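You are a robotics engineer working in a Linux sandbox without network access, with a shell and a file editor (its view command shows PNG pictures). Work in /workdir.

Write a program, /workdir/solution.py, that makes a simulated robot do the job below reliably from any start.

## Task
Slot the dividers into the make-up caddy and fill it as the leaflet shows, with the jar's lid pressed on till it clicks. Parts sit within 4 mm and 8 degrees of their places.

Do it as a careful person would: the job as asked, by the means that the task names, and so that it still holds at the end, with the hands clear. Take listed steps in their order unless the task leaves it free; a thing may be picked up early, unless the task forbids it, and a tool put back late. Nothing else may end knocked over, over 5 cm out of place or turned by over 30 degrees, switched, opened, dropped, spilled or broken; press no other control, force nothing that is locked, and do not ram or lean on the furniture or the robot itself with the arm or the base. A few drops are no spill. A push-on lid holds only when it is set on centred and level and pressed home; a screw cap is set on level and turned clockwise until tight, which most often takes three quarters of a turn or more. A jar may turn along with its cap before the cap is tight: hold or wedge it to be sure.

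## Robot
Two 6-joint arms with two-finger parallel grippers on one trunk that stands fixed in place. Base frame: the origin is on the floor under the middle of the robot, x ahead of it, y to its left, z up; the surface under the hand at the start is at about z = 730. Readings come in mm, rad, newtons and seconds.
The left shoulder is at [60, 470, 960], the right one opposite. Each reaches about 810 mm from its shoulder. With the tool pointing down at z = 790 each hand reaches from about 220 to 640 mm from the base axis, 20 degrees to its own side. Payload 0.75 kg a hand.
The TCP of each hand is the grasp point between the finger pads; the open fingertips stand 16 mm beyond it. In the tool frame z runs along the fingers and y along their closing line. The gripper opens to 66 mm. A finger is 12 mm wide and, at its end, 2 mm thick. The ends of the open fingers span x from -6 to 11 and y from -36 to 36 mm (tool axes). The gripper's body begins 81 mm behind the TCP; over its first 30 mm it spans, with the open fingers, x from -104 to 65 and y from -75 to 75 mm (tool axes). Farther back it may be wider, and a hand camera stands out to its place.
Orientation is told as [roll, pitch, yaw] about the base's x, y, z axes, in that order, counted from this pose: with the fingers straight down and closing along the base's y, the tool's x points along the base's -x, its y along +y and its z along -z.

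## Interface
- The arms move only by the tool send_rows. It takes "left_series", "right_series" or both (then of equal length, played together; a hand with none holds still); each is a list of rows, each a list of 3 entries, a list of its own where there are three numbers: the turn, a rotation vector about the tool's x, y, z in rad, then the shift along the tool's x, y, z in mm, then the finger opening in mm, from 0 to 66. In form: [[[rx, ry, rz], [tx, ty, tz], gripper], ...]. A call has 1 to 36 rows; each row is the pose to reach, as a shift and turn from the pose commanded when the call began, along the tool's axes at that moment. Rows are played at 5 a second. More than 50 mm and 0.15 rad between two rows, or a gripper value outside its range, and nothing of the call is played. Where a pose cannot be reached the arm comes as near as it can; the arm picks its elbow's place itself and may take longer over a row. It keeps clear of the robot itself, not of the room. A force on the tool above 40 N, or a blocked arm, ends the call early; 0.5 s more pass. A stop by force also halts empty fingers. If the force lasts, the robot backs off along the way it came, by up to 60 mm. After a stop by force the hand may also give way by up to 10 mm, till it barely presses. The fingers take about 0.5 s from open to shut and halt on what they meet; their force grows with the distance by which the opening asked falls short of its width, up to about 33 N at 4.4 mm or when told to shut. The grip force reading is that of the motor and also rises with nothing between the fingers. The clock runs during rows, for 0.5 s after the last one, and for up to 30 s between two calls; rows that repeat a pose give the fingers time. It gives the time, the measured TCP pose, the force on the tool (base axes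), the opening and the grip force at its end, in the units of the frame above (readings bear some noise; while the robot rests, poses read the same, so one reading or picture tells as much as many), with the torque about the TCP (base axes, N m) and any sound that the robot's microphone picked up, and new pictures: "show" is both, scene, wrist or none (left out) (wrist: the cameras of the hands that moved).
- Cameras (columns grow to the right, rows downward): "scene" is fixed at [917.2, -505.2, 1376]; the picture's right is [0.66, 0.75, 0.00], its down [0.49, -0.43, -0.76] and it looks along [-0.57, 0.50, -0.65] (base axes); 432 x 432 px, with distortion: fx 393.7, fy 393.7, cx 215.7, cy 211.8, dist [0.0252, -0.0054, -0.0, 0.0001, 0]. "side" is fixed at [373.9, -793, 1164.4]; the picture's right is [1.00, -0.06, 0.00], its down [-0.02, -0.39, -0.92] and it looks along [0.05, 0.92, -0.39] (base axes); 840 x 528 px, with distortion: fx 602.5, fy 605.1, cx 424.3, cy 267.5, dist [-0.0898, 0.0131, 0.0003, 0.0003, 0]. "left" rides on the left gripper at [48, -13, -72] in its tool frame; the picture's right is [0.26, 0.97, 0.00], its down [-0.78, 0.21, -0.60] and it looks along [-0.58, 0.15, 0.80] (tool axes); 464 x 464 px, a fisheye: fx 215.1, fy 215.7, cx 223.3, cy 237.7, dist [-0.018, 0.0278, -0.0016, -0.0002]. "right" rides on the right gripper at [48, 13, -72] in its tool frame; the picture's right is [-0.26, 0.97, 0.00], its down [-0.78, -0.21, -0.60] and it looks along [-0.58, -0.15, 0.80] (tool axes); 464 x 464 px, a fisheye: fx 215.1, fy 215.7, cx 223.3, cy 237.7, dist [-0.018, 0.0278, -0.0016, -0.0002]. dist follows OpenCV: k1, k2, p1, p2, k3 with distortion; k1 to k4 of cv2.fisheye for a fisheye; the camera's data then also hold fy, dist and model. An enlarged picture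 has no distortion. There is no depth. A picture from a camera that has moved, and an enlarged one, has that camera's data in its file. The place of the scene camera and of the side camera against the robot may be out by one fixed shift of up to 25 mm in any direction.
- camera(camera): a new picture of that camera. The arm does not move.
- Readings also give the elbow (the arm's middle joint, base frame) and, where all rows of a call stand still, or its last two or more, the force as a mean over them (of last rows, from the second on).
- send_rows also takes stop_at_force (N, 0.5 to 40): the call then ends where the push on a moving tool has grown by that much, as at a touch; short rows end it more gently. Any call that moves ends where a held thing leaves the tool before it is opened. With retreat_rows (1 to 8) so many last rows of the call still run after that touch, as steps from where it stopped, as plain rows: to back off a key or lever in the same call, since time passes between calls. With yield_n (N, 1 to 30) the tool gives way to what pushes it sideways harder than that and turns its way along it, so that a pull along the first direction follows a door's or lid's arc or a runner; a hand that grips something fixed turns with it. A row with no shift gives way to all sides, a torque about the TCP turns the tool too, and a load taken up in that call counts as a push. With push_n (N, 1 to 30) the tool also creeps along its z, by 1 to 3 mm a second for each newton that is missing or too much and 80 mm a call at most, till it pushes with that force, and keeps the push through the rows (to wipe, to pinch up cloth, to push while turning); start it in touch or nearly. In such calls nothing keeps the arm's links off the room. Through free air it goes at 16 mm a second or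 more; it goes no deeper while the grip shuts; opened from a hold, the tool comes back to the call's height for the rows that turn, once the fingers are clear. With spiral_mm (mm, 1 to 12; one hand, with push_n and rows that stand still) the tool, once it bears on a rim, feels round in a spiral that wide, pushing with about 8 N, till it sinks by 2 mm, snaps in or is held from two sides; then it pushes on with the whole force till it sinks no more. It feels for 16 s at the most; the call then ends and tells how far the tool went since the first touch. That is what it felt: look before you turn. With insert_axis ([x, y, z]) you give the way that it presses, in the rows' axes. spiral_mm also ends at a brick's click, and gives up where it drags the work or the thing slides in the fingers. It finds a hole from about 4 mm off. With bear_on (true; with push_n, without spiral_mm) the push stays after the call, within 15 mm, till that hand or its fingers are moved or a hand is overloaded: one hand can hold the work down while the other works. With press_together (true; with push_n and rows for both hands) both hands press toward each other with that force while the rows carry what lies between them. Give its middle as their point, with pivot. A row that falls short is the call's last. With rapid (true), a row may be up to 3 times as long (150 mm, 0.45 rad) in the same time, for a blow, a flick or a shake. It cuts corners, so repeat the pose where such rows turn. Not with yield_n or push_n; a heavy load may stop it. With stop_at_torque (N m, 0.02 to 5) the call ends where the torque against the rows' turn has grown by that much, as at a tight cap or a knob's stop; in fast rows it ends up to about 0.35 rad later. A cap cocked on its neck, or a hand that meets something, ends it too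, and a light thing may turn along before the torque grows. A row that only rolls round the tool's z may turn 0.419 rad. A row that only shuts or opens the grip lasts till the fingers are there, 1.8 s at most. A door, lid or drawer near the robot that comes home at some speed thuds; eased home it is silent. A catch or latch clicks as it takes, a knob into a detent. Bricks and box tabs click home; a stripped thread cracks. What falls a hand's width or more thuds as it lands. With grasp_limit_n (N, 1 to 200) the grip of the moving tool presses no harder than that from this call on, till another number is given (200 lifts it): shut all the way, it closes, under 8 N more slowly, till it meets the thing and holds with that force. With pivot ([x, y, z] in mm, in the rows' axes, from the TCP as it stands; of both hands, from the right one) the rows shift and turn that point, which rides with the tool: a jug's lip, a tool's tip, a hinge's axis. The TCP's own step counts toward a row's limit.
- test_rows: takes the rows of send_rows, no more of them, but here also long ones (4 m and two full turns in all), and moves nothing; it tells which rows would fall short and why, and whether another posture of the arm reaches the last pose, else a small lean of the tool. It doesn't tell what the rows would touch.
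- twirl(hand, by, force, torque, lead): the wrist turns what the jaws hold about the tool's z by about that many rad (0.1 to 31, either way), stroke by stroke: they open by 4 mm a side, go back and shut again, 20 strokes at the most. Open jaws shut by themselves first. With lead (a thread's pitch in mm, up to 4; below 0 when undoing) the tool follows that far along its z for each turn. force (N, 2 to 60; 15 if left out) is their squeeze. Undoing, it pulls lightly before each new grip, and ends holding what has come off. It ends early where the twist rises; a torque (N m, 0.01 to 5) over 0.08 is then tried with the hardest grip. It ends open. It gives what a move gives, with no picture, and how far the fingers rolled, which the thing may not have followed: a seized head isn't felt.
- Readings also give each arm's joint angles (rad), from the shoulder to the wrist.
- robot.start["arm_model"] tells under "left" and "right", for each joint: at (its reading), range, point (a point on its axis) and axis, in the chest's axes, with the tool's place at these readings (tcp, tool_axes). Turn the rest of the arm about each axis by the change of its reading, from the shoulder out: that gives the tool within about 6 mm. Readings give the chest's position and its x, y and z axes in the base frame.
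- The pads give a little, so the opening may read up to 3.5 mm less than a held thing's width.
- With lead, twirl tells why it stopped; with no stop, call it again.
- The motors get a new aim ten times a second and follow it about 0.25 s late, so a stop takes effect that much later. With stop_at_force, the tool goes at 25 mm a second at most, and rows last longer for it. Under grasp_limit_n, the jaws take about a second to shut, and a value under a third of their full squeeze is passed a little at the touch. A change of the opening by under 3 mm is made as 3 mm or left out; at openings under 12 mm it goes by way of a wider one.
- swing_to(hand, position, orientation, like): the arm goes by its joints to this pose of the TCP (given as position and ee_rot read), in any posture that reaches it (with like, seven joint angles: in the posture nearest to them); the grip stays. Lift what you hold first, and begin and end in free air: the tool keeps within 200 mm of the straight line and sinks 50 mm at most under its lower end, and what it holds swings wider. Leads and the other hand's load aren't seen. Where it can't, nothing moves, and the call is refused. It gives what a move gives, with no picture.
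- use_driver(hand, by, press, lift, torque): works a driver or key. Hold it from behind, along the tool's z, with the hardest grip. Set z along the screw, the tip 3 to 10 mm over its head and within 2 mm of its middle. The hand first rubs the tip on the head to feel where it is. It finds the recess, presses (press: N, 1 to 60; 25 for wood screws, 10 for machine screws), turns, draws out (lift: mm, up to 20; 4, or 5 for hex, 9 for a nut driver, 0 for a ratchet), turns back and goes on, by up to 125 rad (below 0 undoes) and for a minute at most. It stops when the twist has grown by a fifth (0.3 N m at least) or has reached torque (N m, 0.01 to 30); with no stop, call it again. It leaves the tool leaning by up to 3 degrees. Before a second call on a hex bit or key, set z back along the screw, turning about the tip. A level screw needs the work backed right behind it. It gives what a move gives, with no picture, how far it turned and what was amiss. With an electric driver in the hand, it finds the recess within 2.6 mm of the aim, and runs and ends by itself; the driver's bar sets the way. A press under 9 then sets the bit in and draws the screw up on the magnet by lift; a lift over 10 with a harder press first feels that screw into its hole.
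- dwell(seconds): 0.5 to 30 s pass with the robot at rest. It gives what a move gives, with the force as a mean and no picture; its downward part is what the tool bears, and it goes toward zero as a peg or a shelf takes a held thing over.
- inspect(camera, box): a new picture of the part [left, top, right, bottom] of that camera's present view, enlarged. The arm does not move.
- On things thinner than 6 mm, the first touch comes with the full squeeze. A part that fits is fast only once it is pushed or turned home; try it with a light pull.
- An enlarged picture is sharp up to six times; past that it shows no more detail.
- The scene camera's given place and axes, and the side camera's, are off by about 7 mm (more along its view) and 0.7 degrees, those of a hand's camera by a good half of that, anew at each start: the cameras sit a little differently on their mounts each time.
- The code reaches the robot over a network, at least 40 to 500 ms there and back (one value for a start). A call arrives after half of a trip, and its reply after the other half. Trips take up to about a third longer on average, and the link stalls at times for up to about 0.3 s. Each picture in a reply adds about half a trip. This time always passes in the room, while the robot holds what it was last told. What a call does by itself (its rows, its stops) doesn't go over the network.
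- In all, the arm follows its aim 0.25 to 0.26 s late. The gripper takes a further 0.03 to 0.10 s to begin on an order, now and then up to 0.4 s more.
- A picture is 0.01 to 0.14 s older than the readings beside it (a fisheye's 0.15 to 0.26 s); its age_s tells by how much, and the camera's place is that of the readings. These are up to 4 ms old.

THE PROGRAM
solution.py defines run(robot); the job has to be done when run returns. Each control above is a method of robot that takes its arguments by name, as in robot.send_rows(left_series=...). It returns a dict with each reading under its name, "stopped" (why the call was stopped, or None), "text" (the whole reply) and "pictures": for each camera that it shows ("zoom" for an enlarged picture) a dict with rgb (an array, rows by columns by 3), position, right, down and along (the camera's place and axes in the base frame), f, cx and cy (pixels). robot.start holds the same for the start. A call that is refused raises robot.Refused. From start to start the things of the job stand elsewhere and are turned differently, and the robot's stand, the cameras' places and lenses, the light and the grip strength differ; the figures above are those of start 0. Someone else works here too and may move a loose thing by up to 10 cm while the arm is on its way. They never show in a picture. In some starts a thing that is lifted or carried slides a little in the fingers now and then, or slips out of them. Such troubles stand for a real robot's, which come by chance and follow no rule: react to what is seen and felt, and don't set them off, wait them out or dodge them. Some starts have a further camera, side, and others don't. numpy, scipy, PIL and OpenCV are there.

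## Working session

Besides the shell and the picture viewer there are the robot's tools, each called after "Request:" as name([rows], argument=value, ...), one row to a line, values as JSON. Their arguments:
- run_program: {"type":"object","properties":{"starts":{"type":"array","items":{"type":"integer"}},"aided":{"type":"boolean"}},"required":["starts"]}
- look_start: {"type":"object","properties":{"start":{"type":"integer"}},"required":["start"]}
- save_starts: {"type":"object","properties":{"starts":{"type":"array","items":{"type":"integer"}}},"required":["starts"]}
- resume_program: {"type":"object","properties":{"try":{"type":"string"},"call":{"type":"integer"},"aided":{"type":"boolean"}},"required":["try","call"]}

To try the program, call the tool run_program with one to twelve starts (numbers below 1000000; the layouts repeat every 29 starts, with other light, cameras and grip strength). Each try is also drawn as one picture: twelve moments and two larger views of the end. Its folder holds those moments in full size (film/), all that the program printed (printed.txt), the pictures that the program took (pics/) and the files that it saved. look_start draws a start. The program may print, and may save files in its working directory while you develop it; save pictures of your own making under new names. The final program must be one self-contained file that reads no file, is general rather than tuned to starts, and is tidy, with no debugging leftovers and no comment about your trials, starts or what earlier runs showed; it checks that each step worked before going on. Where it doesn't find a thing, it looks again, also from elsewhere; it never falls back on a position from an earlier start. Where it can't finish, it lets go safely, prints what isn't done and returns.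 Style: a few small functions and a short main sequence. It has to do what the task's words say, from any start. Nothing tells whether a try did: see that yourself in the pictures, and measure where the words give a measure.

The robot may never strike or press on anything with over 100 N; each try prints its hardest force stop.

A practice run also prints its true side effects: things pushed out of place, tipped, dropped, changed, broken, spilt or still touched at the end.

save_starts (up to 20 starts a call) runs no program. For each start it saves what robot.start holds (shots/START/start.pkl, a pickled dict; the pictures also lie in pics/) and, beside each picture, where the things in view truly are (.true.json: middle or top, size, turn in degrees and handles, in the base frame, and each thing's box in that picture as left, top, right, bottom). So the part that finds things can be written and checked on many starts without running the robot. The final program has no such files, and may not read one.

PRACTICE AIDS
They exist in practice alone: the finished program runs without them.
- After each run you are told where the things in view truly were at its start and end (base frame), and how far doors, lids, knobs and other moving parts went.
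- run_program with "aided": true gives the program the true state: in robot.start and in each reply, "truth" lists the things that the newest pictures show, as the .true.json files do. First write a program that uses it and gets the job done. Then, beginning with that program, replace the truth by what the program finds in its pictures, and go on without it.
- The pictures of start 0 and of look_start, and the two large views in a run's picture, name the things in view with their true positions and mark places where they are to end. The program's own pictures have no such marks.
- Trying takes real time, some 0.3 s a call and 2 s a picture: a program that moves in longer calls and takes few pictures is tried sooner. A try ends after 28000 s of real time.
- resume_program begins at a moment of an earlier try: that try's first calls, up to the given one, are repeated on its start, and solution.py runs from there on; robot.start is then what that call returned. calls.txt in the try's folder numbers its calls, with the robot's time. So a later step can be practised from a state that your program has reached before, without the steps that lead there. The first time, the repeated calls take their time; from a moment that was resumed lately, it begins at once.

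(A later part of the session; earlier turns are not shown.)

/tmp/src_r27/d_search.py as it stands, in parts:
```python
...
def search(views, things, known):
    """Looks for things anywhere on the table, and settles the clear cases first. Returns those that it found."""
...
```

Request:
run_program(starts=[438,440,441,442,444,446,449,450,451,457,460,461])

```text
start 438: the program ran to its end; ended at 1225 s after 621 calls; force stops 0; side effects: none; picture: runs/027_start438/film.png
truly, at the start (base frame, mm): short divider middle [338.0, 310.0, 758.0], turned 6.0 degrees; short divider middle [343.0, 261.0, 758.0], turned 6.0 degrees; handle divider middle [333.0, 360.0, 788.0], turned 6.0 degrees; lipstick holder middle [264.0, 192.0, 766.0], turned -165.0 degrees; gold lipstick middle [207.0, 286.0, 775.0], turned -129.0 degrees; gold lipstick middle [367.0, 198.0, 775.0], turned 100.0 degrees; gold lipstick middle [236.0, -126.0, 775.0], turned -87.0 degrees; gold lipstick middle [231.0, -185.0, 775.0], turned 68.0 degrees; brush stand middle [535.0, 86.0, 765.0], turned -3.0 degrees; blusher brush middle [513.0, -268.0, 807.0], turned -84.0 degrees; cotton pad jar middle [374.0, -137.0, 769.0], turned -1.0 degrees; toner bottle middle [639.0, -94.0, 756.0], turned -85.0 degrees; cologne bottle middle [395.0, -345.0, 776.0], turned 66.0 degrees; cold cream jar middle [253.0, 9.0, 769.0], turned -95.0 degrees; jar lid middle [403.0, -229.0, 753.0], turned -84.0 degrees; caddy tray middle [410.0, 48.0, 756.0], turned -84.0 degrees
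truly, at the end (base frame, mm): short divider middle [405.0, 86.0, 764.0], turned 6.0 degrees; short divider middle [413.0, 11.0, 764.0], turned 6.0 degrees; handle divider middle [409.0, 48.0, 794.0], turned -84.0 degrees; lipstick holder middle [366.0, 119.0, 772.0], turned -84.0 degrees; gold lipstick middle [382.0, 106.0, 807.0], turned 23.0 degrees; gold lipstick middle [379.0, 135.0, 807.0], turned 104.0 degrees; gold lipstick middle [354.0, 103.0, 807.0], turned 21.0 degrees; gold lipstick middle [351.0, 132.0, 807.0], turned 124.0 degrees; brush stand middle [438.0, 129.0, 774.0], turned -80.0 degrees; blusher brush middle [437.0, 129.0, 827.0], turned -16.0 degrees; cotton pad jar middle [451.0, -23.0, 775.0], turned 83.0 degrees; toner bottle middle [446.0, 52.0, 805.0], turned -103.0 degrees; cologne bottle middle [374.0, 45.0, 788.0], turned 171.0 degrees; cold cream jar middle [381.0, -31.0, 775.0], turned -143.0 degrees; jar lid middle [451.0, -23.0, 812.0], turned 10.0 degrees
The caddy is complete.

start 440: the program ran to its end; ended at 1188 s after 617 calls; force stops 0; side effects: none; picture: runs/027_start440/film.png
truly, at the start (base frame, mm): short divider middle [425.0, 223.0, 758.0], turned -6.0 degrees; short divider middle [421.0, 173.0, 758.0], turned -6.0 degrees; handle divider middle [430.0, 272.0, 788.0], turned -6.0 degrees; lipstick holder middle [294.0, 115.0, 766.0], turned 52.0 degrees; gold lipstick middle [467.0, 101.0, 775.0], turned 85.0 degrees; gold lipstick middle [573.0, -43.0, 765.0], turned 154.0 degrees; gold lipstick middle [580.0, -201.0, 740.0], turned -95.0 degrees; gold lipstick middle [231.0, -175.0, 775.0], turned 54.0 degrees; brush stand middle [549.0, 176.0, 768.0], turned 135.0 degrees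; blusher brush middle [482.0, -379.0, 807.0], turned -96.0 degrees; cotton pad jar middle [281.0, -115.0, 769.0], turned -69.0 degrees; toner bottle middle [528.0, -277.0, 799.0], turned 142.0 degrees; cologne bottle middle [296.0, -302.0, 782.0], turned 131.0 degrees; cold cream jar middle [302.0, -199.0, 769.0], turned 88.0 degrees; jar lid middle [382.0, -319.0, 753.0], turned -96.0 degrees; caddy tray middle [444.0, -48.0, 756.0], turned -96.0 degrees
truly, at the end (base frame, mm): short divider middle [451.0, -11.0, 764.0], turned -6.0 degrees; short divider middle [444.0, -86.0, 764.0], turned -6.0 degrees; handle divider middle [447.0, -49.0, 794.0], turned -96.0 degrees; lipstick holder middle [421.0, 30.0, 772.0], turned 84.0 degrees; gold lipstick middle [434.0, 15.0, 807.0], turned 126.0 degrees; gold lipstick middle [404.0, 17.0, 807.0], turned 87.0 degrees; gold lipstick middle [437.0, 43.0, 807.0], turned -158.0 degrees; gold lipstick middle [408.0, 45.0, 807.0], turned 94.0 degrees; brush stand middle [491.0, 23.0, 774.0], turned 87.0 degrees; blusher brush middle [491.0, 24.0, 827.0], turned 24.0 degrees; cotton pad jar middle [475.0, -128.0, 775.0], turned -50.0 degrees; toner bottle middle [483.0, -51.0, 805.0], turned -172.0 degrees; cologne bottle middle [413.0, -46.0, 788.0], turned -172.0 degrees; cold cream jar middle [404.0, -121.0, 775.0], turned 112.0 degrees; jar lid middle [475.0, -128.0, 812.0], turned -171.0 degrees
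The caddy is complete.

start 441: the program ran to its end; ended at 1625 s after 756 calls; force stops 0; side effects: none; picture: runs/027_start441/film.png
truly, at the start (base frame, mm): short divider middle [424.0, 342.0, 758.0], turned 4.0 degrees; short divider middle [427.0, 293.0, 758.0], turned 4.0 degrees; handle divider middle [420.0, 392.0, 788.0], turned 4.0 degrees; lipstick holder middle [299.0, 319.0, 766.0], turned 29.0 degrees; gold lipstick middle [318.0, 189.0, 775.0], turned -10.0 degrees; gold lipstick middle [447.0, 234.0, 775.0], turned 148.0 degrees; gold lipstick middle [308.0, -70.0, 775.0], turned -37.0 degrees; gold lipstick middle [385.0, -73.0, 775.0], turned 55.0 degrees; brush stand middle [557.0, 306.0, 768.0], turned 83.0 degrees; blusher brush middle [581.0, -241.0, 807.0], turned -86.0 degrees; cotton pad jar middle [466.0, -104.0, 769.0], turned -86.0 degrees; toner bottle middle [565.0, -151.0, 799.0], turned 82.0 degrees; cologne bottle middle [596.0, -327.0, 772.0], turned -75.0 degrees; cold cream jar middle [379.0, -153.0, 769.0], turned 131.0 degrees; jar lid middle [472.0, -198.0, 753.0], turned -86.0 degrees; caddy tray middle [488.0, 78.0, 756.0], turned -86.0 degrees
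truly, at the end (base frame, mm): short divider middle [487.0, 112.0, 764.0], turned 5.0 degrees; short divider middle [493.0, 37.0, 764.0], turned 5.0 degrees; handle divider middle [491.0, 75.0, 794.0], turned -85.0 degrees; lipstick holder middle [449.0, 146.0, 772.0], turned 91.0 degrees; gold lipstick middle [434.0, 132.0, 807.0], turned 73.0 degrees; gold lipstick middle [463.0, 161.0, 807.0], turned 152.0 degrees; gold lipstick middle [464.0, 131.0, 807.0], turned 6.0 degrees; gold lipstick middle [435.0, 160.0, 807.0], turned 70.0 degrees; brush stand middle [520.0, 153.0, 774.0], turned 41.0 degrees; blusher brush middle [520.0, 152.0, 827.0], turned 33.0 degrees; cotton pad jar middle [531.0, 2.0, 775.0], turned -127.0 degrees; toner bottle middle [526.0, 79.0, 805.0], turned 131.0 degrees; cologne bottle middle [455.0, 72.0, 788.0], turned 0.0 degrees; cold cream jar middle [462.0, -4.0, 775.0], turned 81.0 degrees; jar lid middle [531.0, 2.0, 812.0], turned -130.0 degrees
Setback: the gold lipstick does not go into its place
The caddy is complete.

start 442: the program ran to its end; ended at 1426 s after 698 calls; force stops 0; side effects: none; picture: runs/027_start442/film.png
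truly, at the start (base frame, mm): short divider middle [537.0, 226.0, 758.0], turned -9.0 degrees; short divider middle [529.0, 177.0, 758.0], turned -9.0 degrees; handle divider middle [544.0, 276.0, 788.0], turned -9.0 degrees; lipstick holder middle [402.0, 192.0, 766.0], turned -35.0 degrees; gold lipstick middle [568.0, 359.0, 740.0], turned 167.0 degrees; gold lipstick middle [488.0, 124.0, 775.0], turned -170.0 degrees; gold lipstick middle [330.0, -131.0, 775.0], turned -173.0 degrees; gold lipstick middle [629.0, -141.0, 775.0], turned -7.0 degrees; brush stand middle [681.0, 132.0, 768.0], turned 12.0 degrees; blusher brush middle [557.0, -377.0, 807.0], turned -99.0 degrees; cotton pad jar middle [509.0, -221.0, 769.0], turned 171.0 degrees; toner bottle middle [687.0, -249.0, 756.0], turned 77.0 degrees; cologne bottle middle [563.0, -307.0, 782.0], turned -99.0 degrees; cold cream jar middle [328.0, -239.0, 769.0], turned -31.0 degrees; jar lid middle [462.0, -312.0, 753.0], turned -99.0 degrees; purple work board middle [495.0, -38.0, 752.0], turned -99.0 degrees
truly, at the end (base frame, mm): short divider middle [547.0, -3.0, 764.0], turned -9.0 degrees; short divider middle [535.0, -78.0, 764.0], turned 171.0 degrees; handle divider middle [541.0, -41.0, 794.0], turned -99.0 degrees; lipstick holder middle [519.0, 40.0, 772.0], turned 83.0 degrees; gold lipstick middle [535.0, 52.0, 807.0], turned 97.0 degrees; gold lipstick middle [504.0, 27.0, 807.0], turned -133.0 degrees; gold lipstick middle [532.0, 23.0, 807.0], turned -141.0 degrees; gold lipstick middle [506.0, 55.0, 807.0], turned -79.0 degrees; brush stand middle [587.0, 29.0, 774.0], turned -38.0 degrees; blusher brush middle [587.0, 28.0, 827.0], turned -150.0 degrees; cotton pad jar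 middle [564.0, -121.0, 775.0], turned -122.0 degrees; toner bottle middle [577.0, -48.0, 805.0], turned 1.0 degrees; cologne bottle middle [506.0, -35.0, 788.0], turned -55.0 degrees; cold cream jar middle [494.0, -110.0, 775.0], turned 37.0 degrees; jar lid middle [564.0, -121.0, 812.0], turned -17.0 degrees
The caddy is complete.

start 444: the program ran to its end; ended at 1495 s after 775 calls; force stops 0; side effects: none; picture: runs/027_start444/film.png
truly, at the start (base frame, mm): short divider middle [619.0, 294.0, 758.0], turned -32.0 degrees; short divider middle [592.0, 252.0, 758.0], turned -32.0 degrees; handle divider middle [646.0, 337.0, 788.0], turned -32.0 degrees; lipstick holder middle [430.0, 219.0, 766.0], turned -101.0 degrees; gold lipstick middle [646.0, 13.0, 765.0], turned 38.0 degrees; gold lipstick middle [549.0, 227.0, 775.0], turned -148.0 degrees; gold lipstick middle [341.0, 135.0, 775.0], turned -104.0 degrees; gold lipstick middle [335.0, -9.0, 775.0], turned 72.0 degrees; brush stand middle [524.0, 356.0, 768.0], turned 61.0 degrees; blusher brush middle [399.0, -268.0, 807.0], turned -122.0 degrees; cotton pad jar middle [388.0, -89.0, 769.0], turned -122.0 degrees; toner bottle middle [478.0, -134.0, 799.0], turned -122.0 degrees; cologne bottle middle [383.0, -358.0, 772.0], turned -113.0 degrees; cold cream jar middle [273.0, -72.0, 769.0], turned -33.0 degrees; jar lid middle [337.0, -170.0, 753.0], turned -122.0 degrees; purple work board middle [476.0, 68.0, 752.0], turned -122.0 degrees
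truly, at the end (base frame, mm): short divider middle [539.0, 71.0, 764.0], turned -32.0 degrees; short divider middle [498.0, 7.0, 764.0], turned -32.0 degrees; handle divider middle [518.0, 39.0, 794.0], turned -122.0 degrees; lipstick holder middle [529.0, 122.0, 772.0], turned -125.0 degrees; gold lipstick middle [534.0, 102.0, 807.0], turned 40.0 degrees; gold lipstick middle [550.0, 125.0, 807.0], turned 127.0 degrees; gold lipstick middle [509.0, 118.0, 807.0], turned -137.0 degrees; gold lipstick middle [527.0, 142.0, 807.0], turned 22.0 degrees; brush stand middle [589.0, 85.0, 774.0], turned -64.0 degrees; blusher brush middle [588.0, 84.0, 827.0], turned 36.0 degrees; cotton pad jar middle [507.0, -44.0, 775.0], turned -134.0 degrees; toner bottle middle [549.0, 21.0, 805.0], turned -71.0 degrees; cologne bottle middle [487.0, 58.0, 788.0], turned -22.0 degrees; cold cream jar middle [448.0, -6.0, 775.0], turned -144.0 degrees; jar lid middle [507.0, -44.0, 812.0], turned -72.0 degrees
The caddy is complete.

start 446: the program ran to its end; ended at 1228 s after 616 calls; force stops 0; side effects: none; picture: runs/027_start446/film.png
truly, at the start (base frame, mm): short divider middle [392.0, 195.0, 758.0], turned -6.0 degrees; short divider middle [387.0, 146.0, 758.0], turned -6.0 degrees; handle divider middle [397.0, 245.0, 788.0], turned -6.0 degrees; lipstick holder middle [255.0, 167.0, 766.0], turned -63.0 degrees; gold lipstick middle [309.0, 39.0, 775.0], turned 8.0 degrees; gold lipstick middle [335.0, 118.0, 775.0], turned -3.0 degrees; gold lipstick middle [515.0, -92.0, 775.0], turned 61.0 degrees; gold lipstick middle [221.0, -158.0, 775.0], turned 111.0 degrees; brush stand middle [530.0, 116.0, 768.0], turned -40.0 degrees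; blusher brush middle [447.0, -406.0, 807.0], turned -96.0 degrees; cotton pad jar middle [331.0, -235.0, 769.0], turned 99.0 degrees; toner bottle middle [457.0, -252.0, 799.0], turned -96.0 degrees; cologne bottle middle [339.0, -459.0, 776.0], turned 121.0 degrees; cold cream jar middle [232.0, -250.0, 769.0], turned -116.0 degrees; jar lid middle [347.0, -346.0, 753.0], turned -96.0 degrees; caddy tray middle [410.0, -76.0, 756.0], turned -96.0 degrees
truly, at the end (base frame, mm): short divider middle [416.0, -40.0, 764.0], turned -6.0 degrees; short divider middle [409.0, -115.0, 764.0], turned -6.0 degrees; handle divider middle [412.0, -78.0, 794.0], turned -96.0 degrees; lipstick holder middle [385.0, 1.0, 772.0], turned -96.0 degrees; gold lipstick middle [369.0, -12.0, 807.0], turned -68.0 degrees; gold lipstick middle [372.0, 17.0, 807.0], turned -62.0 degrees; gold lipstick middle [400.0, 14.0, 807.0], turned 46.0 degrees; gold lipstick middle [398.0, -16.0, 807.0], turned -40.0 degrees; brush stand middle [456.0, -6.0, 774.0], turned -66.0 degrees; blusher brush middle [456.0, -6.0, 827.0], turned -163.0 degrees; cotton pad jar middle [441.0, -156.0, 775.0], turned 60.0 degrees; toner bottle middle [449.0, -80.0, 805.0], turned -100.0 degrees; cologne bottle middle [378.0, -74.0, 788.0], turned -140.0 degrees; cold cream jar middle [368.0, -149.0, 775.0], turned -91.0 degrees; jar lid middle [441.0, -156.0, 812.0], turned -74.0 degrees
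Setback: the cotton pad jar is not where it was
The caddy is complete.

start 449: the program ran to its end; ended at 1366 s after 623 calls; force stops 0; side effects: none; picture: runs/027_start449/film.png
truly, at the start (base frame, mm): short divider middle [436.0, 338.0, 758.0], turned -2.0 degrees; short divider middle [434.0, 288.0, 758.0], turned -2.0 degrees; handle divider middle [437.0, 388.0, 788.0], turned -2.0 degrees; lipstick holder middle [304.0, 249.0, 766.0], turned 58.0 degrees; gold lipstick middle [579.0, 101.0, 775.0], turned -46.0 degrees; gold lipstick middle [286.0, 181.0, 775.0], turned 85.0 degrees; gold lipstick middle [277.0, -17.0, 775.0], turned -48.0 degrees; gold lipstick middle [308.0, 62.0, 775.0], turned -45.0 degrees; brush stand middle [575.0, 252.0, 768.0], turned 116.0 degrees; blusher brush middle [533.0, -258.0, 807.0], turned -92.0 degrees; cotton pad jar middle [433.0, -110.0, 769.0], turned -92.0 degrees; toner bottle middle [554.0, -159.0, 799.0], turned -150.0 degrees; cologne bottle middle [452.0, -318.0, 776.0], turned 53.0 degrees; cold cream jar middle [345.0, -162.0, 769.0], turned 78.0 degrees; jar lid middle [430.0, -205.0, 753.0], turned -92.0 degrees; purple work board middle [428.0, 70.0, 752.0], turned -92.0 degrees
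truly, at the end (base frame, mm): short divider middle [480.0, 103.0, 764.0], turned -1.0 degrees; short divider middle [478.0, 27.0, 764.0], turned -1.0 degrees; handle divider middle [479.0, 65.0, 794.0], turned -91.0 degrees; lipstick holder middle [445.0, 141.0, 772.0], turned 180.0 degrees; gold lipstick middle [459.0, 156.0, 807.0], turned -59.0 degrees; gold lipstick middle [430.0, 155.0, 807.0], turned 171.0 degrees; gold lipstick middle [458.0, 127.0, 807.0], turned 10.0 degrees; gold lipstick middle [431.0, 127.0, 807.0], turned 12.0 degrees; brush stand middle [516.0, 141.0, 774.0], turned 64.0 degrees; blusher brush middle [516.0, 141.0, 827.0], turned 44.0 degrees; cotton pad jar middle [512.0, -11.0, 775.0], turned -29.0 degrees; toner bottle middle [515.0, 64.0, 805.0], turned -102.0 degrees; cologne bottle middle [444.0, 66.0, 788.0], turned 156.0 degrees; cold cream jar middle [441.0, -11.0, 775.0], turned 150.0 degrees; jar lid middle [512.0, -11.0, 812.0], turned 1.0 degrees
The caddy is complete.

start 450: the program ran to its end; ended at 1307 s after 579 calls; force stops 0; side effects: none; picture: runs/027_start450/film.png
truly, at the start (base frame, mm): short divider middle [358.0, 338.0, 758.0], turned 4.0 degrees; short divider middle [362.0, 289.0, 758.0], turned 4.0 degrees; handle divider middle [355.0, 388.0, 788.0], turned 4.0 degrees; lipstick holder middle [253.0, 215.0, 766.0], turned 15.0 degrees; gold lipstick middle [324.0, 248.0, 775.0], turned -21.0 degrees; gold lipstick middle [259.0, 120.0, 775.0], turned 62.0 degrees; gold lipstick middle [283.0, -56.0, 775.0], turned 125.0 degrees; gold lipstick middle [549.0, 78.0, 765.0], turned 128.0 degrees; brush stand middle [530.0, 314.0, 766.0], turned -84.0 degrees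; blusher brush middle [514.0, -245.0, 807.0], turned -86.0 degrees; cotton pad jar middle [390.0, -122.0, 769.0], turned -54.0 degrees; toner bottle middle [499.0, -91.0, 799.0], turned -86.0 degrees; cologne bottle middle [303.0, -241.0, 782.0], turned 84.0 degrees; cold cream jar middle [261.0, -126.0, 769.0], turned -142.0 degrees; jar lid middle [406.0, -203.0, 753.0], turned -86.0 degrees; caddy tray middle [422.0, 74.0, 756.0], turned -86.0 degrees
truly, at the end (base frame, mm): short divider middle [419.0, 110.0, 764.0], turned 4.0 degrees; short divider middle [425.0, 34.0, 764.0], turned -176.0 degrees; handle divider middle [421.0, 73.0, 794.0], turned -86.0 degrees; lipstick holder middle [382.0, 145.0, 772.0], turned 3.0 degrees; gold lipstick middle [369.0, 131.0, 807.0], turned 33.0 degrees; gold lipstick middle [397.0, 132.0, 807.0], turned 120.0 degrees; gold lipstick middle [395.0, 161.0, 807.0], turned 127.0 degrees; gold lipstick middle [367.0, 159.0, 807.0], turned 118.0 degrees; brush stand middle [452.0, 151.0, 774.0], turned 170.0 degrees; blusher brush middle [453.0, 150.0, 827.0], turned -146.0 degrees; cotton pad jar middle [463.0, 0.0, 775.0], turned -98.0 degrees; toner bottle middle [459.0, 76.0, 805.0], turned -130.0 degrees; cologne bottle middle [387.0, 70.0, 788.0], turned 2.0 degrees; cold cream jar middle [392.0, -7.0, 775.0], turned 139.0 degrees; jar lid middle [463.0, 0.0, 812.0], turned -163.0 degrees
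The caddy is complete.

start 451: the program ran to its end; ended at 1272 s after 668 calls; force stops 0; side effects: none; picture: runs/027_start451/film.png
truly, at the start (base frame, mm): short divider middle [551.0, 154.0, 758.0], turned -15.0 degrees; short divider middle [539.0, 106.0, 758.0], turned -15.0 degrees; handle divider middle [564.0, 203.0, 788.0], turned -15.0 degrees; lipstick holder middle [441.0, 69.0, 766.0], turned -67.0 degrees; gold lipstick middle [556.0, 47.0, 775.0], turned -1.0 degrees; gold lipstick middle [336.0, -54.0, 775.0], turned 99.0 degrees; gold lipstick middle [333.0, -107.0, 775.0], turned 66.0 degrees; gold lipstick middle [612.0, -202.0, 775.0], turned 124.0 degrees; brush stand middle [512.0, 274.0, 764.0], turned 161.0 degrees; blusher brush middle [512.0, -448.0, 807.0], turned -105.0 degrees; cotton pad jar middle [447.0, -281.0, 769.0], turned -105.0 degrees; toner bottle middle [546.0, -297.0, 799.0], turned -105.0 degrees; cologne bottle middle [456.0, -500.0, 772.0], turned 156.0 degrees; cold cream jar middle [356.0, -227.0, 769.0], turned 168.0 degrees; jar lid middle [423.0, -373.0, 753.0], turned -105.0 degrees; purple work board middle [483.0, -105.0, 752.0], turned -105.0 degrees
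truly, at the end (base frame, mm): short divider middle [538.0, -77.0, 764.0], turned 165.0 degrees; short divider middle [518.0, -151.0, 764.0], turned 165.0 degrees; handle divider middle [528.0, -115.0, 794.0], turned -105.0 degrees; lipstick holder middle [514.0, -31.0, 772.0], turned -107.0 degrees; gold lipstick middle [532.0, -21.0, 807.0], turned -10.0 degrees; gold lipstick middle [496.0, -40.0, 807.0], turned 106.0 degrees; gold lipstick middle [523.0, -49.0, 807.0], turned -23.0 degrees; gold lipstick middle [505.0, -13.0, 807.0], turned 138.0 degrees; brush stand middle [582.0, -50.0, 774.0], turned 42.0 degrees; blusher brush middle [582.0, -50.0, 827.0], turned -22.0 degrees; cotton pad jar middle [543.0, -197.0, 775.0], turned -86.0 degrees; toner bottle middle [563.0, -123.0, 805.0], turned -55.0 degrees; cologne bottle middle [494.0, -105.0, 788.0], turned -128.0 degrees; cold cream jar middle [474.0, -179.0, 775.0], turned -155.0 degrees; jar lid middle [543.0, -197.0, 812.0], turned -7.0 degrees
The caddy is complete.

start 457: the program ran to its end; ended at 1323 s after 643 calls; force stops 0; side effects: none; picture: runs/027_start457/film.png
truly, at the start (base frame, mm): short divider middle [462.0, 264.0, 758.0], turned -4.0 degrees; short divider middle [459.0, 215.0, 758.0], turned -4.0 degrees; handle divider middle [465.0, 314.0, 788.0], turned -4.0 degrees; lipstick holder middle [340.0, 219.0, 766.0], turned 100.0 degrees; gold lipstick middle [387.0, 122.0, 775.0], turned -125.0 degrees; gold lipstick middle [433.0, 158.0, 775.0], turned -13.0 degrees; gold lipstick middle [293.0, -123.0, 775.0], turned -44.0 degrees; gold lipstick middle [304.0, -55.0, 775.0], turned -57.0 degrees; brush stand middle [595.0, 211.0, 768.0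], turned -7.0 degrees; blusher brush middle [539.0, -335.0, 807.0], turned -94.0 degrees; cotton pad jar middle [475.0, -178.0, 769.0], turned 175.0 degrees; toner bottle middle [544.0, -180.0, 799.0], turned -94.0 degrees; cologne bottle middle [311.0, -301.0, 782.0], turned 35.0 degrees; cold cream jar middle [337.0, -197.0, 769.0], turned -94.0 degrees; jar lid middle [437.0, -278.0, 753.0], turned -94.0 degrees; purple work board middle [445.0, -3.0, 752.0], turned -94.0 degrees
truly, at the end (base frame, mm): short divider middle [494.0, 29.0, 764.0], turned -3.0 degrees; short divider middle [489.0, -46.0, 764.0], turned -3.0 degrees; handle divider middle [491.0, -8.0, 794.0], turned -93.0 degrees; lipstick holder middle [462.0, 70.0, 772.0], turned 176.0 degrees; gold lipstick middle [478.0, 83.0, 807.0], turned 167.0 degrees; gold lipstick middle [475.0, 54.0, 807.0], turned 52.0 degrees; gold lipstick middle [447.0, 57.0, 807.0], turned 36.0 degrees; gold lipstick middle [448.0, 86.0, 807.0], turned -43.0 degrees; brush stand middle [531.0, 66.0, 774.0], turned -63.0 degrees; blusher brush middle [530.0, 65.0, 827.0], turned -152.0 degrees; cotton pad jar middle [523.0, -86.0, 775.0], turned 154.0 degrees; toner bottle middle [529.0, -9.0, 805.0], turned -130.0 degrees; cologne bottle middle [457.0, -6.0, 788.0], turned -44.0 degrees; cold cream jar middle [452.0, -82.0, 775.0], turned -163.0 degrees; jar lid middle [523.0, -86.0, 812.0], turned -171.0 degrees
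Setback: the cologne bottle is not where it was
The caddy is complete.

start 460: the program ran to its end; ended at 1210 s after 591 calls; force stops 0; side effects: none; picture: runs/027_start460/film.png
truly, at the start (base frame, mm): short divider middle [496.0, 330.0, 758.0], turned -7.0 degrees; short divider middle [490.0, 280.0, 758.0], turned -7.0 degrees; handle divider middle [501.0, 380.0, 788.0], turned -7.0 degrees; lipstick holder middle [347.0, 272.0, 766.0], turned 78.0 degrees; gold lipstick middle [332.0, 185.0, 775.0], turned -168.0 degrees; gold lipstick middle [323.0, 115.0, 775.0], turned 70.0 degrees; gold lipstick middle [386.0, -161.0, 775.0], turned -161.0 degrees; gold lipstick middle [374.0, -58.0, 775.0], turned -10.0 degrees; brush stand middle [660.0, 258.0, 765.0], turned 60.0 degrees; blusher brush middle [540.0, -273.0, 807.0], turned -97.0 degrees; cotton pad jar middle [453.0, -116.0, 769.0], turned -97.0 degrees; toner bottle middle [552.0, -143.0, 799.0], turned -50.0 degrees; cologne bottle middle [504.0, -343.0, 772.0], turned 141.0 degrees; cold cream jar middle [305.0, -109.0, 769.0], turned -39.0 degrees; jar lid middle [441.0, -210.0, 753.0], turned -97.0 degrees; purple work board middle [464.0, 64.0, 752.0], turned -97.0 degrees
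truly, at the end (base frame, mm): short divider middle [514.0, 93.0, 764.0], turned -6.0 degrees; short divider middle [506.0, 17.0, 764.0], turned -6.0 degrees; handle divider middle [510.0, 55.0, 794.0], turned -96.0 degrees; lipstick holder middle [482.0, 134.0, 772.0], turned 86.0 degrees; gold lipstick middle [497.0, 147.0, 807.0], turned 108.0 degrees; gold lipstick middle [467.0, 120.0, 807.0], turned 102.0 degrees; gold lipstick middle [496.0, 118.0, 807.0], turned -98.0 degrees; gold lipstick middle [468.0, 149.0, 807.0], turned -5.0 degrees; brush stand middle [552.0, 127.0, 774.0], turned 11.0 degrees; blusher brush middle [552.0, 128.0, 827.0], turned 33.0 degrees; cotton pad jar middle [538.0, -26.0, 775.0], turned -44.0 degrees; toner bottle middle [548.0, 51.0, 805.0], turned 7.0 degrees; cologne bottle middle [476.0, 60.0, 788.0], turned 93.0 degrees; cold cream jar middle [468.0, -17.0, 775.0], turned -122.0 degrees; jar lid middle [538.0, -26.0, 812.0], turned -145.0 degrees
The caddy is complete.

start 461: the program ran to its end; ended at 1090 s after 582 calls; force stops 0; side effects: none; picture: runs/027_start461/film.png
truly, at the start (base frame, mm): short divider middle [473.0, 258.0, 758.0], turned -15.0 degrees; short divider middle [460.0, 210.0, 758.0], turned -15.0 degrees; handle divider middle [485.0, 307.0, 788.0], turned -15.0 degrees; lipstick holder middle [342.0, 276.0, 766.0], turned 26.0 degrees; gold lipstick middle [481.0, 150.0, 775.0], turned 171.0 degrees; gold lipstick middle [302.0, 216.0, 775.0], turned 96.0 degrees; gold lipstick middle [574.0, -156.0, 740.0], turned 75.0 degrees; gold lipstick middle [233.0, -113.0, 775.0], turned 30.0 degrees; brush stand middle [607.0, 202.0, 768.0], turned 117.0 degrees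; blusher brush middle [435.0, -345.0, 807.0], turned -105.0 degrees; cotton pad jar middle [370.0, -178.0, 769.0], turned -105.0 degrees; toner bottle middle [470.0, -193.0, 799.0], turned -105.0 degrees; cologne bottle middle [448.0, -276.0, 782.0], turned -105.0 degrees; cold cream jar middle [289.0, -163.0, 769.0], turned 156.0 degrees; jar lid middle [346.0, -270.0, 753.0], turned -105.0 degrees; caddy tray middle [449.0, -13.0, 756.0], turned -105.0 degrees
truly, at the end (base frame, mm): short divider middle [459.0, 24.0, 764.0], turned -14.0 degrees; short divider middle [440.0, -50.0, 764.0], turned -14.0 degrees; handle divider middle [449.0, -13.0, 794.0], turned -104.0 degrees; lipstick holder middle [435.0, 69.0, 772.0], turned -14.0 degrees; gold lipstick middle [446.0, 51.0, 807.0], turned 151.0 degrees; gold lipstick middle [418.0, 58.0, 807.0], turned 55.0 degrees; gold lipstick middle [453.0, 80.0, 807.0], turned -12.0 degrees; gold lipstick middle [424.0, 86.0, 807.0], turned 60.0 degrees; brush stand middle [504.0, 52.0, 774.0], turned 68.0 degrees; blusher brush middle [503.0, 51.0, 827.0], turned -134.0 degrees; cotton pad jar middle [465.0, -96.0, 775.0], turned 14.0 degrees; toner bottle middle [484.0, -22.0, 805.0], turned -142.0 degrees; cologne bottle middle [416.0, -4.0, 788.0], turned -179.0 degrees; cold cream jar middle [397.0, -78.0, 775.0], turned 92.0 degrees; jar lid middle [465.0, -96.0, 812.0], turned -8.0 degrees
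The caddy is complete.
```

```bash
cd /workdir; cat > dev/measure27.py <<'EOF'
import numpy as np
D = """438 T410,48,-84: 405,86;413,11;409,48,-84;366,119,-84;382,106;379,135;354,103;351,132;438,129;437,129;451,-23;446,52;374,45;381,-31
440 T444,-48,-96: 451,-11;444,-86;447,-49,-96;421,30,84;434,15;404,17;437,43;408,45;491,23;491,24;475,-128;483,-51;413,-46;404,-121
441 T488,78,-86: 487,112;493,37;491,75,-85;449,146,91;434,132;463,161;464,131;435,160;520,153;520,152;531,2;526,79;455,72;462,-4
442 B495,-38,-99: 547,-3;535,-78;541,-41,-99;519,40,83;535,52;504,27;532,23;506,55;587,29;587,28;564,-121;577,-48;506,-35;494,-110
444 B476,68,-122: 539,71;498,7;518,39,-122;529,122,-125;534,102;550,125;509,118;527,142;589,85;588,84;507,-44;549,21;487,58;448,-6
446 T410,-76,-96: 416,-40;409,-115;412,-78,-96;385,1,-96;369,-12;372,17;400,14;398,-16;456,-6;456,-6;441,-156;449,-80;378,-74;368,-149
449 B428,70,-92: 480,103;478,27;479,65,-91;445,141,180;459,156;430,155;458,127;431,127;516,141;516,141;512,-11;515,64;444,66;441,-11
450 T422,74,-86: 419,110;425,34;421,73,-86;382,145,3;369,131;397,132;395,161;367,159;452,151;453,150;463,0;459,76;387,70;392,-7
451 B483,-105,-105: 538,-77;518,-151;528,-115,-105;514,-31,-107;532,-21;496,-40;523,-49;505,-13;582,-50;582,-50;543,-197;563,-123;494,-105;474,-179
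457 B445,-3,-94: 494,29;489,-46;491,-8,-93;462,70,176;478,83;475,54;447,57;448,86;531,66;530,65;523,-86;529,-9;457,-6;452,-82
460 B464,64,-97: 514,93;506,17;510,55,-96;482,134,86;497,147;467,120;496,118;468,149;552,127;552,128;538,-26;548,51;476,60;468,-17
461 T449,-13,-105: 459,24;440,-50;449,-13,-104;435,69,-14;446,51;418,58;453,80;424,86;504,52;503,51;465,-96;484,-22;416,-4;397,-78"""
W=[complex(-76+x,-35.5+y) for x in (-14.5,14.5) for y in (-14.5,14.5)]
G=[[-38],[38],[0],[-76-35.5j],W,W,W,W,[-76+35.5j],[-76+35.5j],[76+35.5j],[35.5j],[-35.5j],[76-35.5j]]
for line in D.splitlines():
    head, rest = line.split(": "); s,t=head.split(); x,y,a0=map(float,t[1:].split(","))
    t0=complex(x,y)+(45j*np.exp(1j*np.radians(a0)) if t[0]=="B" else 0)
    P=[list(map(float,p.split(","))) for p in rest.split(";")]; Z=np.array([complex(*p[:2]) for p in P])
    o=Z[:3].mean(); L=(Z-o)/np.exp(1j*np.radians(P[2][2]))
    e=[min(abs(l-g) for g in gs) for l,gs in zip(L,G)]
    print(s,"worst %.1f mm"%max(e),"holder turn",(P[3][2]-P[2][2]+45)%90-45,"| tray slid %.0f mm"%abs(o-t0))
EOF
python3 dev/measure27.py; cmp solution.py runs/027_start461/solution.py && echo same file; ls runs/027_start441/film; ls runs/027_start441/pics | wc -l; ls runs/027_start441/pics | tail -12; grep -l -i -E "thud|left the|slip" runs/027*/calls.txt; head -c 600 runs/027_start441/calls.txt
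```

```text
438 worst 2.1 mm holder turn 0.0 | tray slid 1 mm
440 worst 1.8 mm holder turn 0.0 | tray slid 3 mm
441 worst 3.1 mm holder turn -4.0 | tray slid 4 mm
442 worst 2.9 mm holder turn 2.0 | tray slid 5 mm
444 worst 3.1 mm holder turn -3.0 | tray slid 7 mm
446 worst 1.9 mm holder turn 0.0 | tray slid 3 mm
449 worst 1.5 mm holder turn 1.0 | tray slid 7 mm
450 worst 2.3 mm holder turn -1.0 | tray slid 2 mm
451 worst 2.1 mm holder turn -2.0 | tray slid 3 mm
457 worst 2.9 mm holder turn -1.0 | tray slid 3 mm
460 worst 2.7 mm holder turn 2.0 | tray slid 4 mm
461 worst 2.4 mm holder turn 0.0 | tray slid 0 mm
same file
00_0s.png
01_48s.png
02_115s.png
03_188s.png
04_276s.png
05_395s.png
06_551s.png
07_771s.png
08_1013s.png
09_1247s.png
10_1457s.png
11_1625s.png
686
801_left.json
801_left.png
803_left.json
803_left.png
806_right.json
806_right.png
808_right.json
808_right.png
810_right.json
810_right.png
813_right.json
813_right.png
1 4.9 s send_rows
2 8.1 s send_rows
3 8.8 s camera
4 12.0 s send_rows
5 12.7 s camera
6 16.1 s send_rows
7 16.8 s camera
8 20.3 s send_rows
9 21.0 s camera
10 24.9 s send_rows
11 28.6 s send_rows
12 29.3 s camera
13 32.3 s send_rows
14 33.0 s camera
15 36.9 s send_rows
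16 37.5 s camera
17 41.3 s send_rows
18 42.0 s camera
19 47.6 s send_rows
20 81.7 s send_rows
21 82.3 s camera
22 84.9 s send_rows
23 86.9 s send_rows
24 87.6 s camera
25 89.6 s send_rows
26 91.9 s send_rows
27 97.4 s send_rows
28 103.3 s send_rows
29 103.9 s camera
30 104.9 s camera
31 105.5 s inspect
32 107.9 s send_rows
33 10
```

View /workdir/runs/027_start441/film.png

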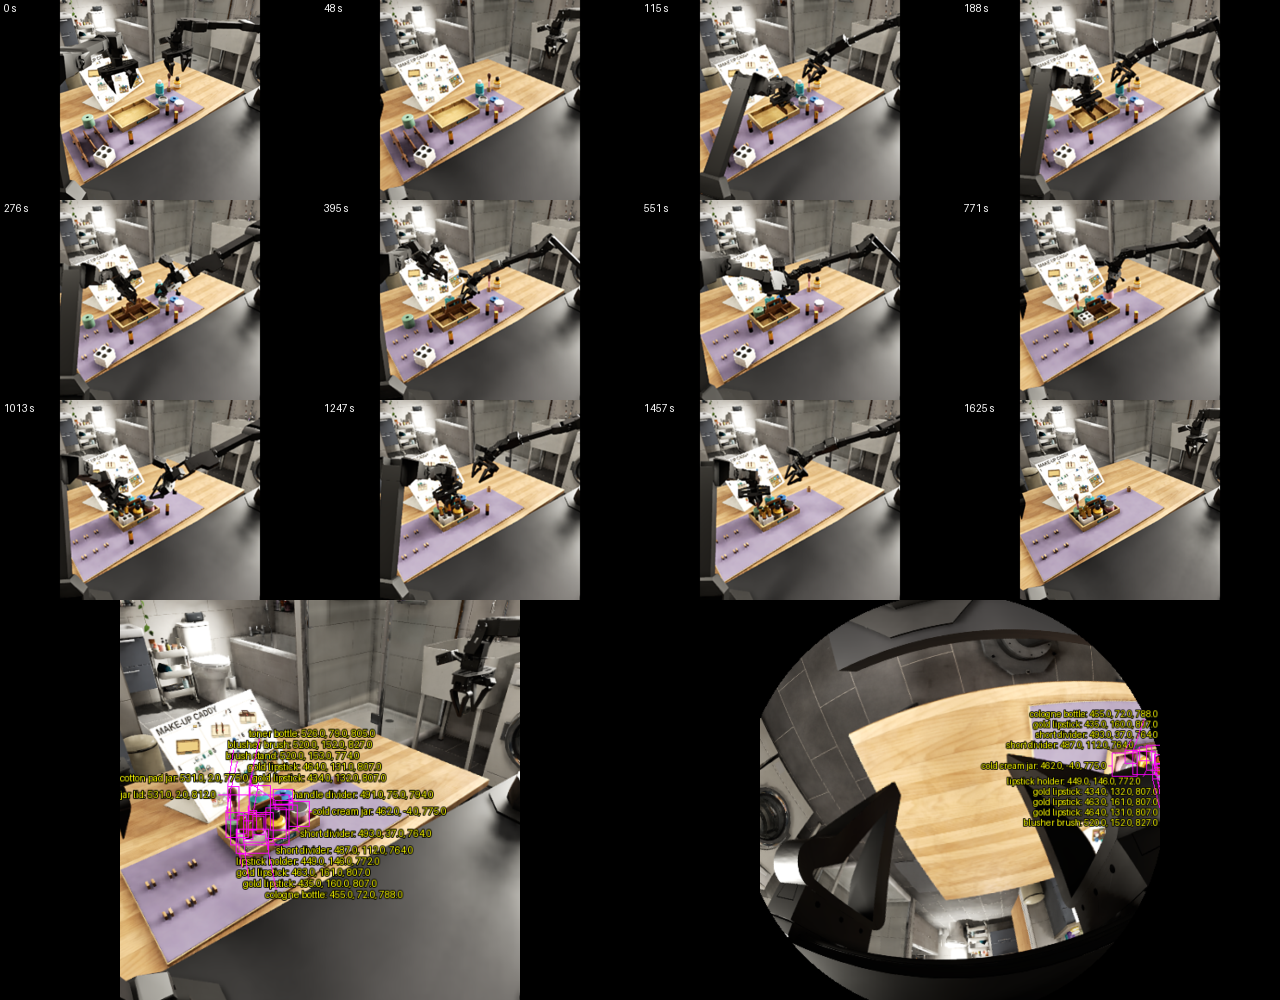

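```bash
cd /workdir; python3 - <<'EOF'
import glob,re,cv2,numpy as np
tiles=[]
for d in sorted(glob.glob('runs/027_start*')):
    fs=[f for f in glob.glob(d+'/pics/*.png') if not re.search(r'\d+_(left|right|scene|side)\.png$',f)]
    f=max(fs,key=lambda f:int(f.split('/')[-1].split('_')[0]))
    im=cv2.resize(cv2.imread(f),(320,320),interpolation=cv2.INTER_AREA); cv2.putText(im,d[-3:],(5,22),0,0.7,(0,255,0),2); tiles.append(im)
cv2.imwrite('view/ends27.png',np.vstack([np.hstack(tiles[i:i+4]) for i in (0,4,8)]))
EOF
```

```text
(no output)
```

View /workdir/view/ends27.png

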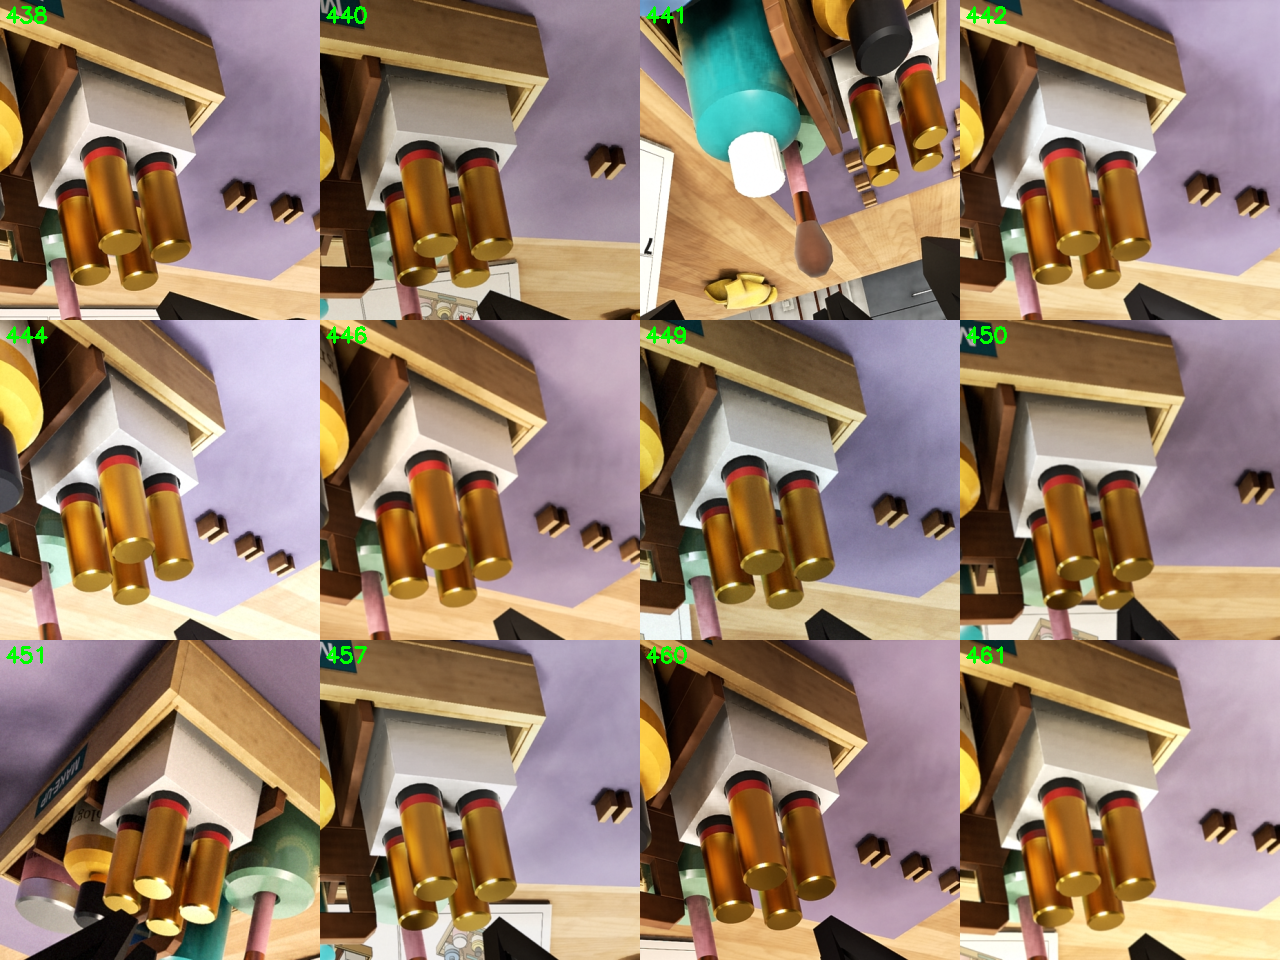

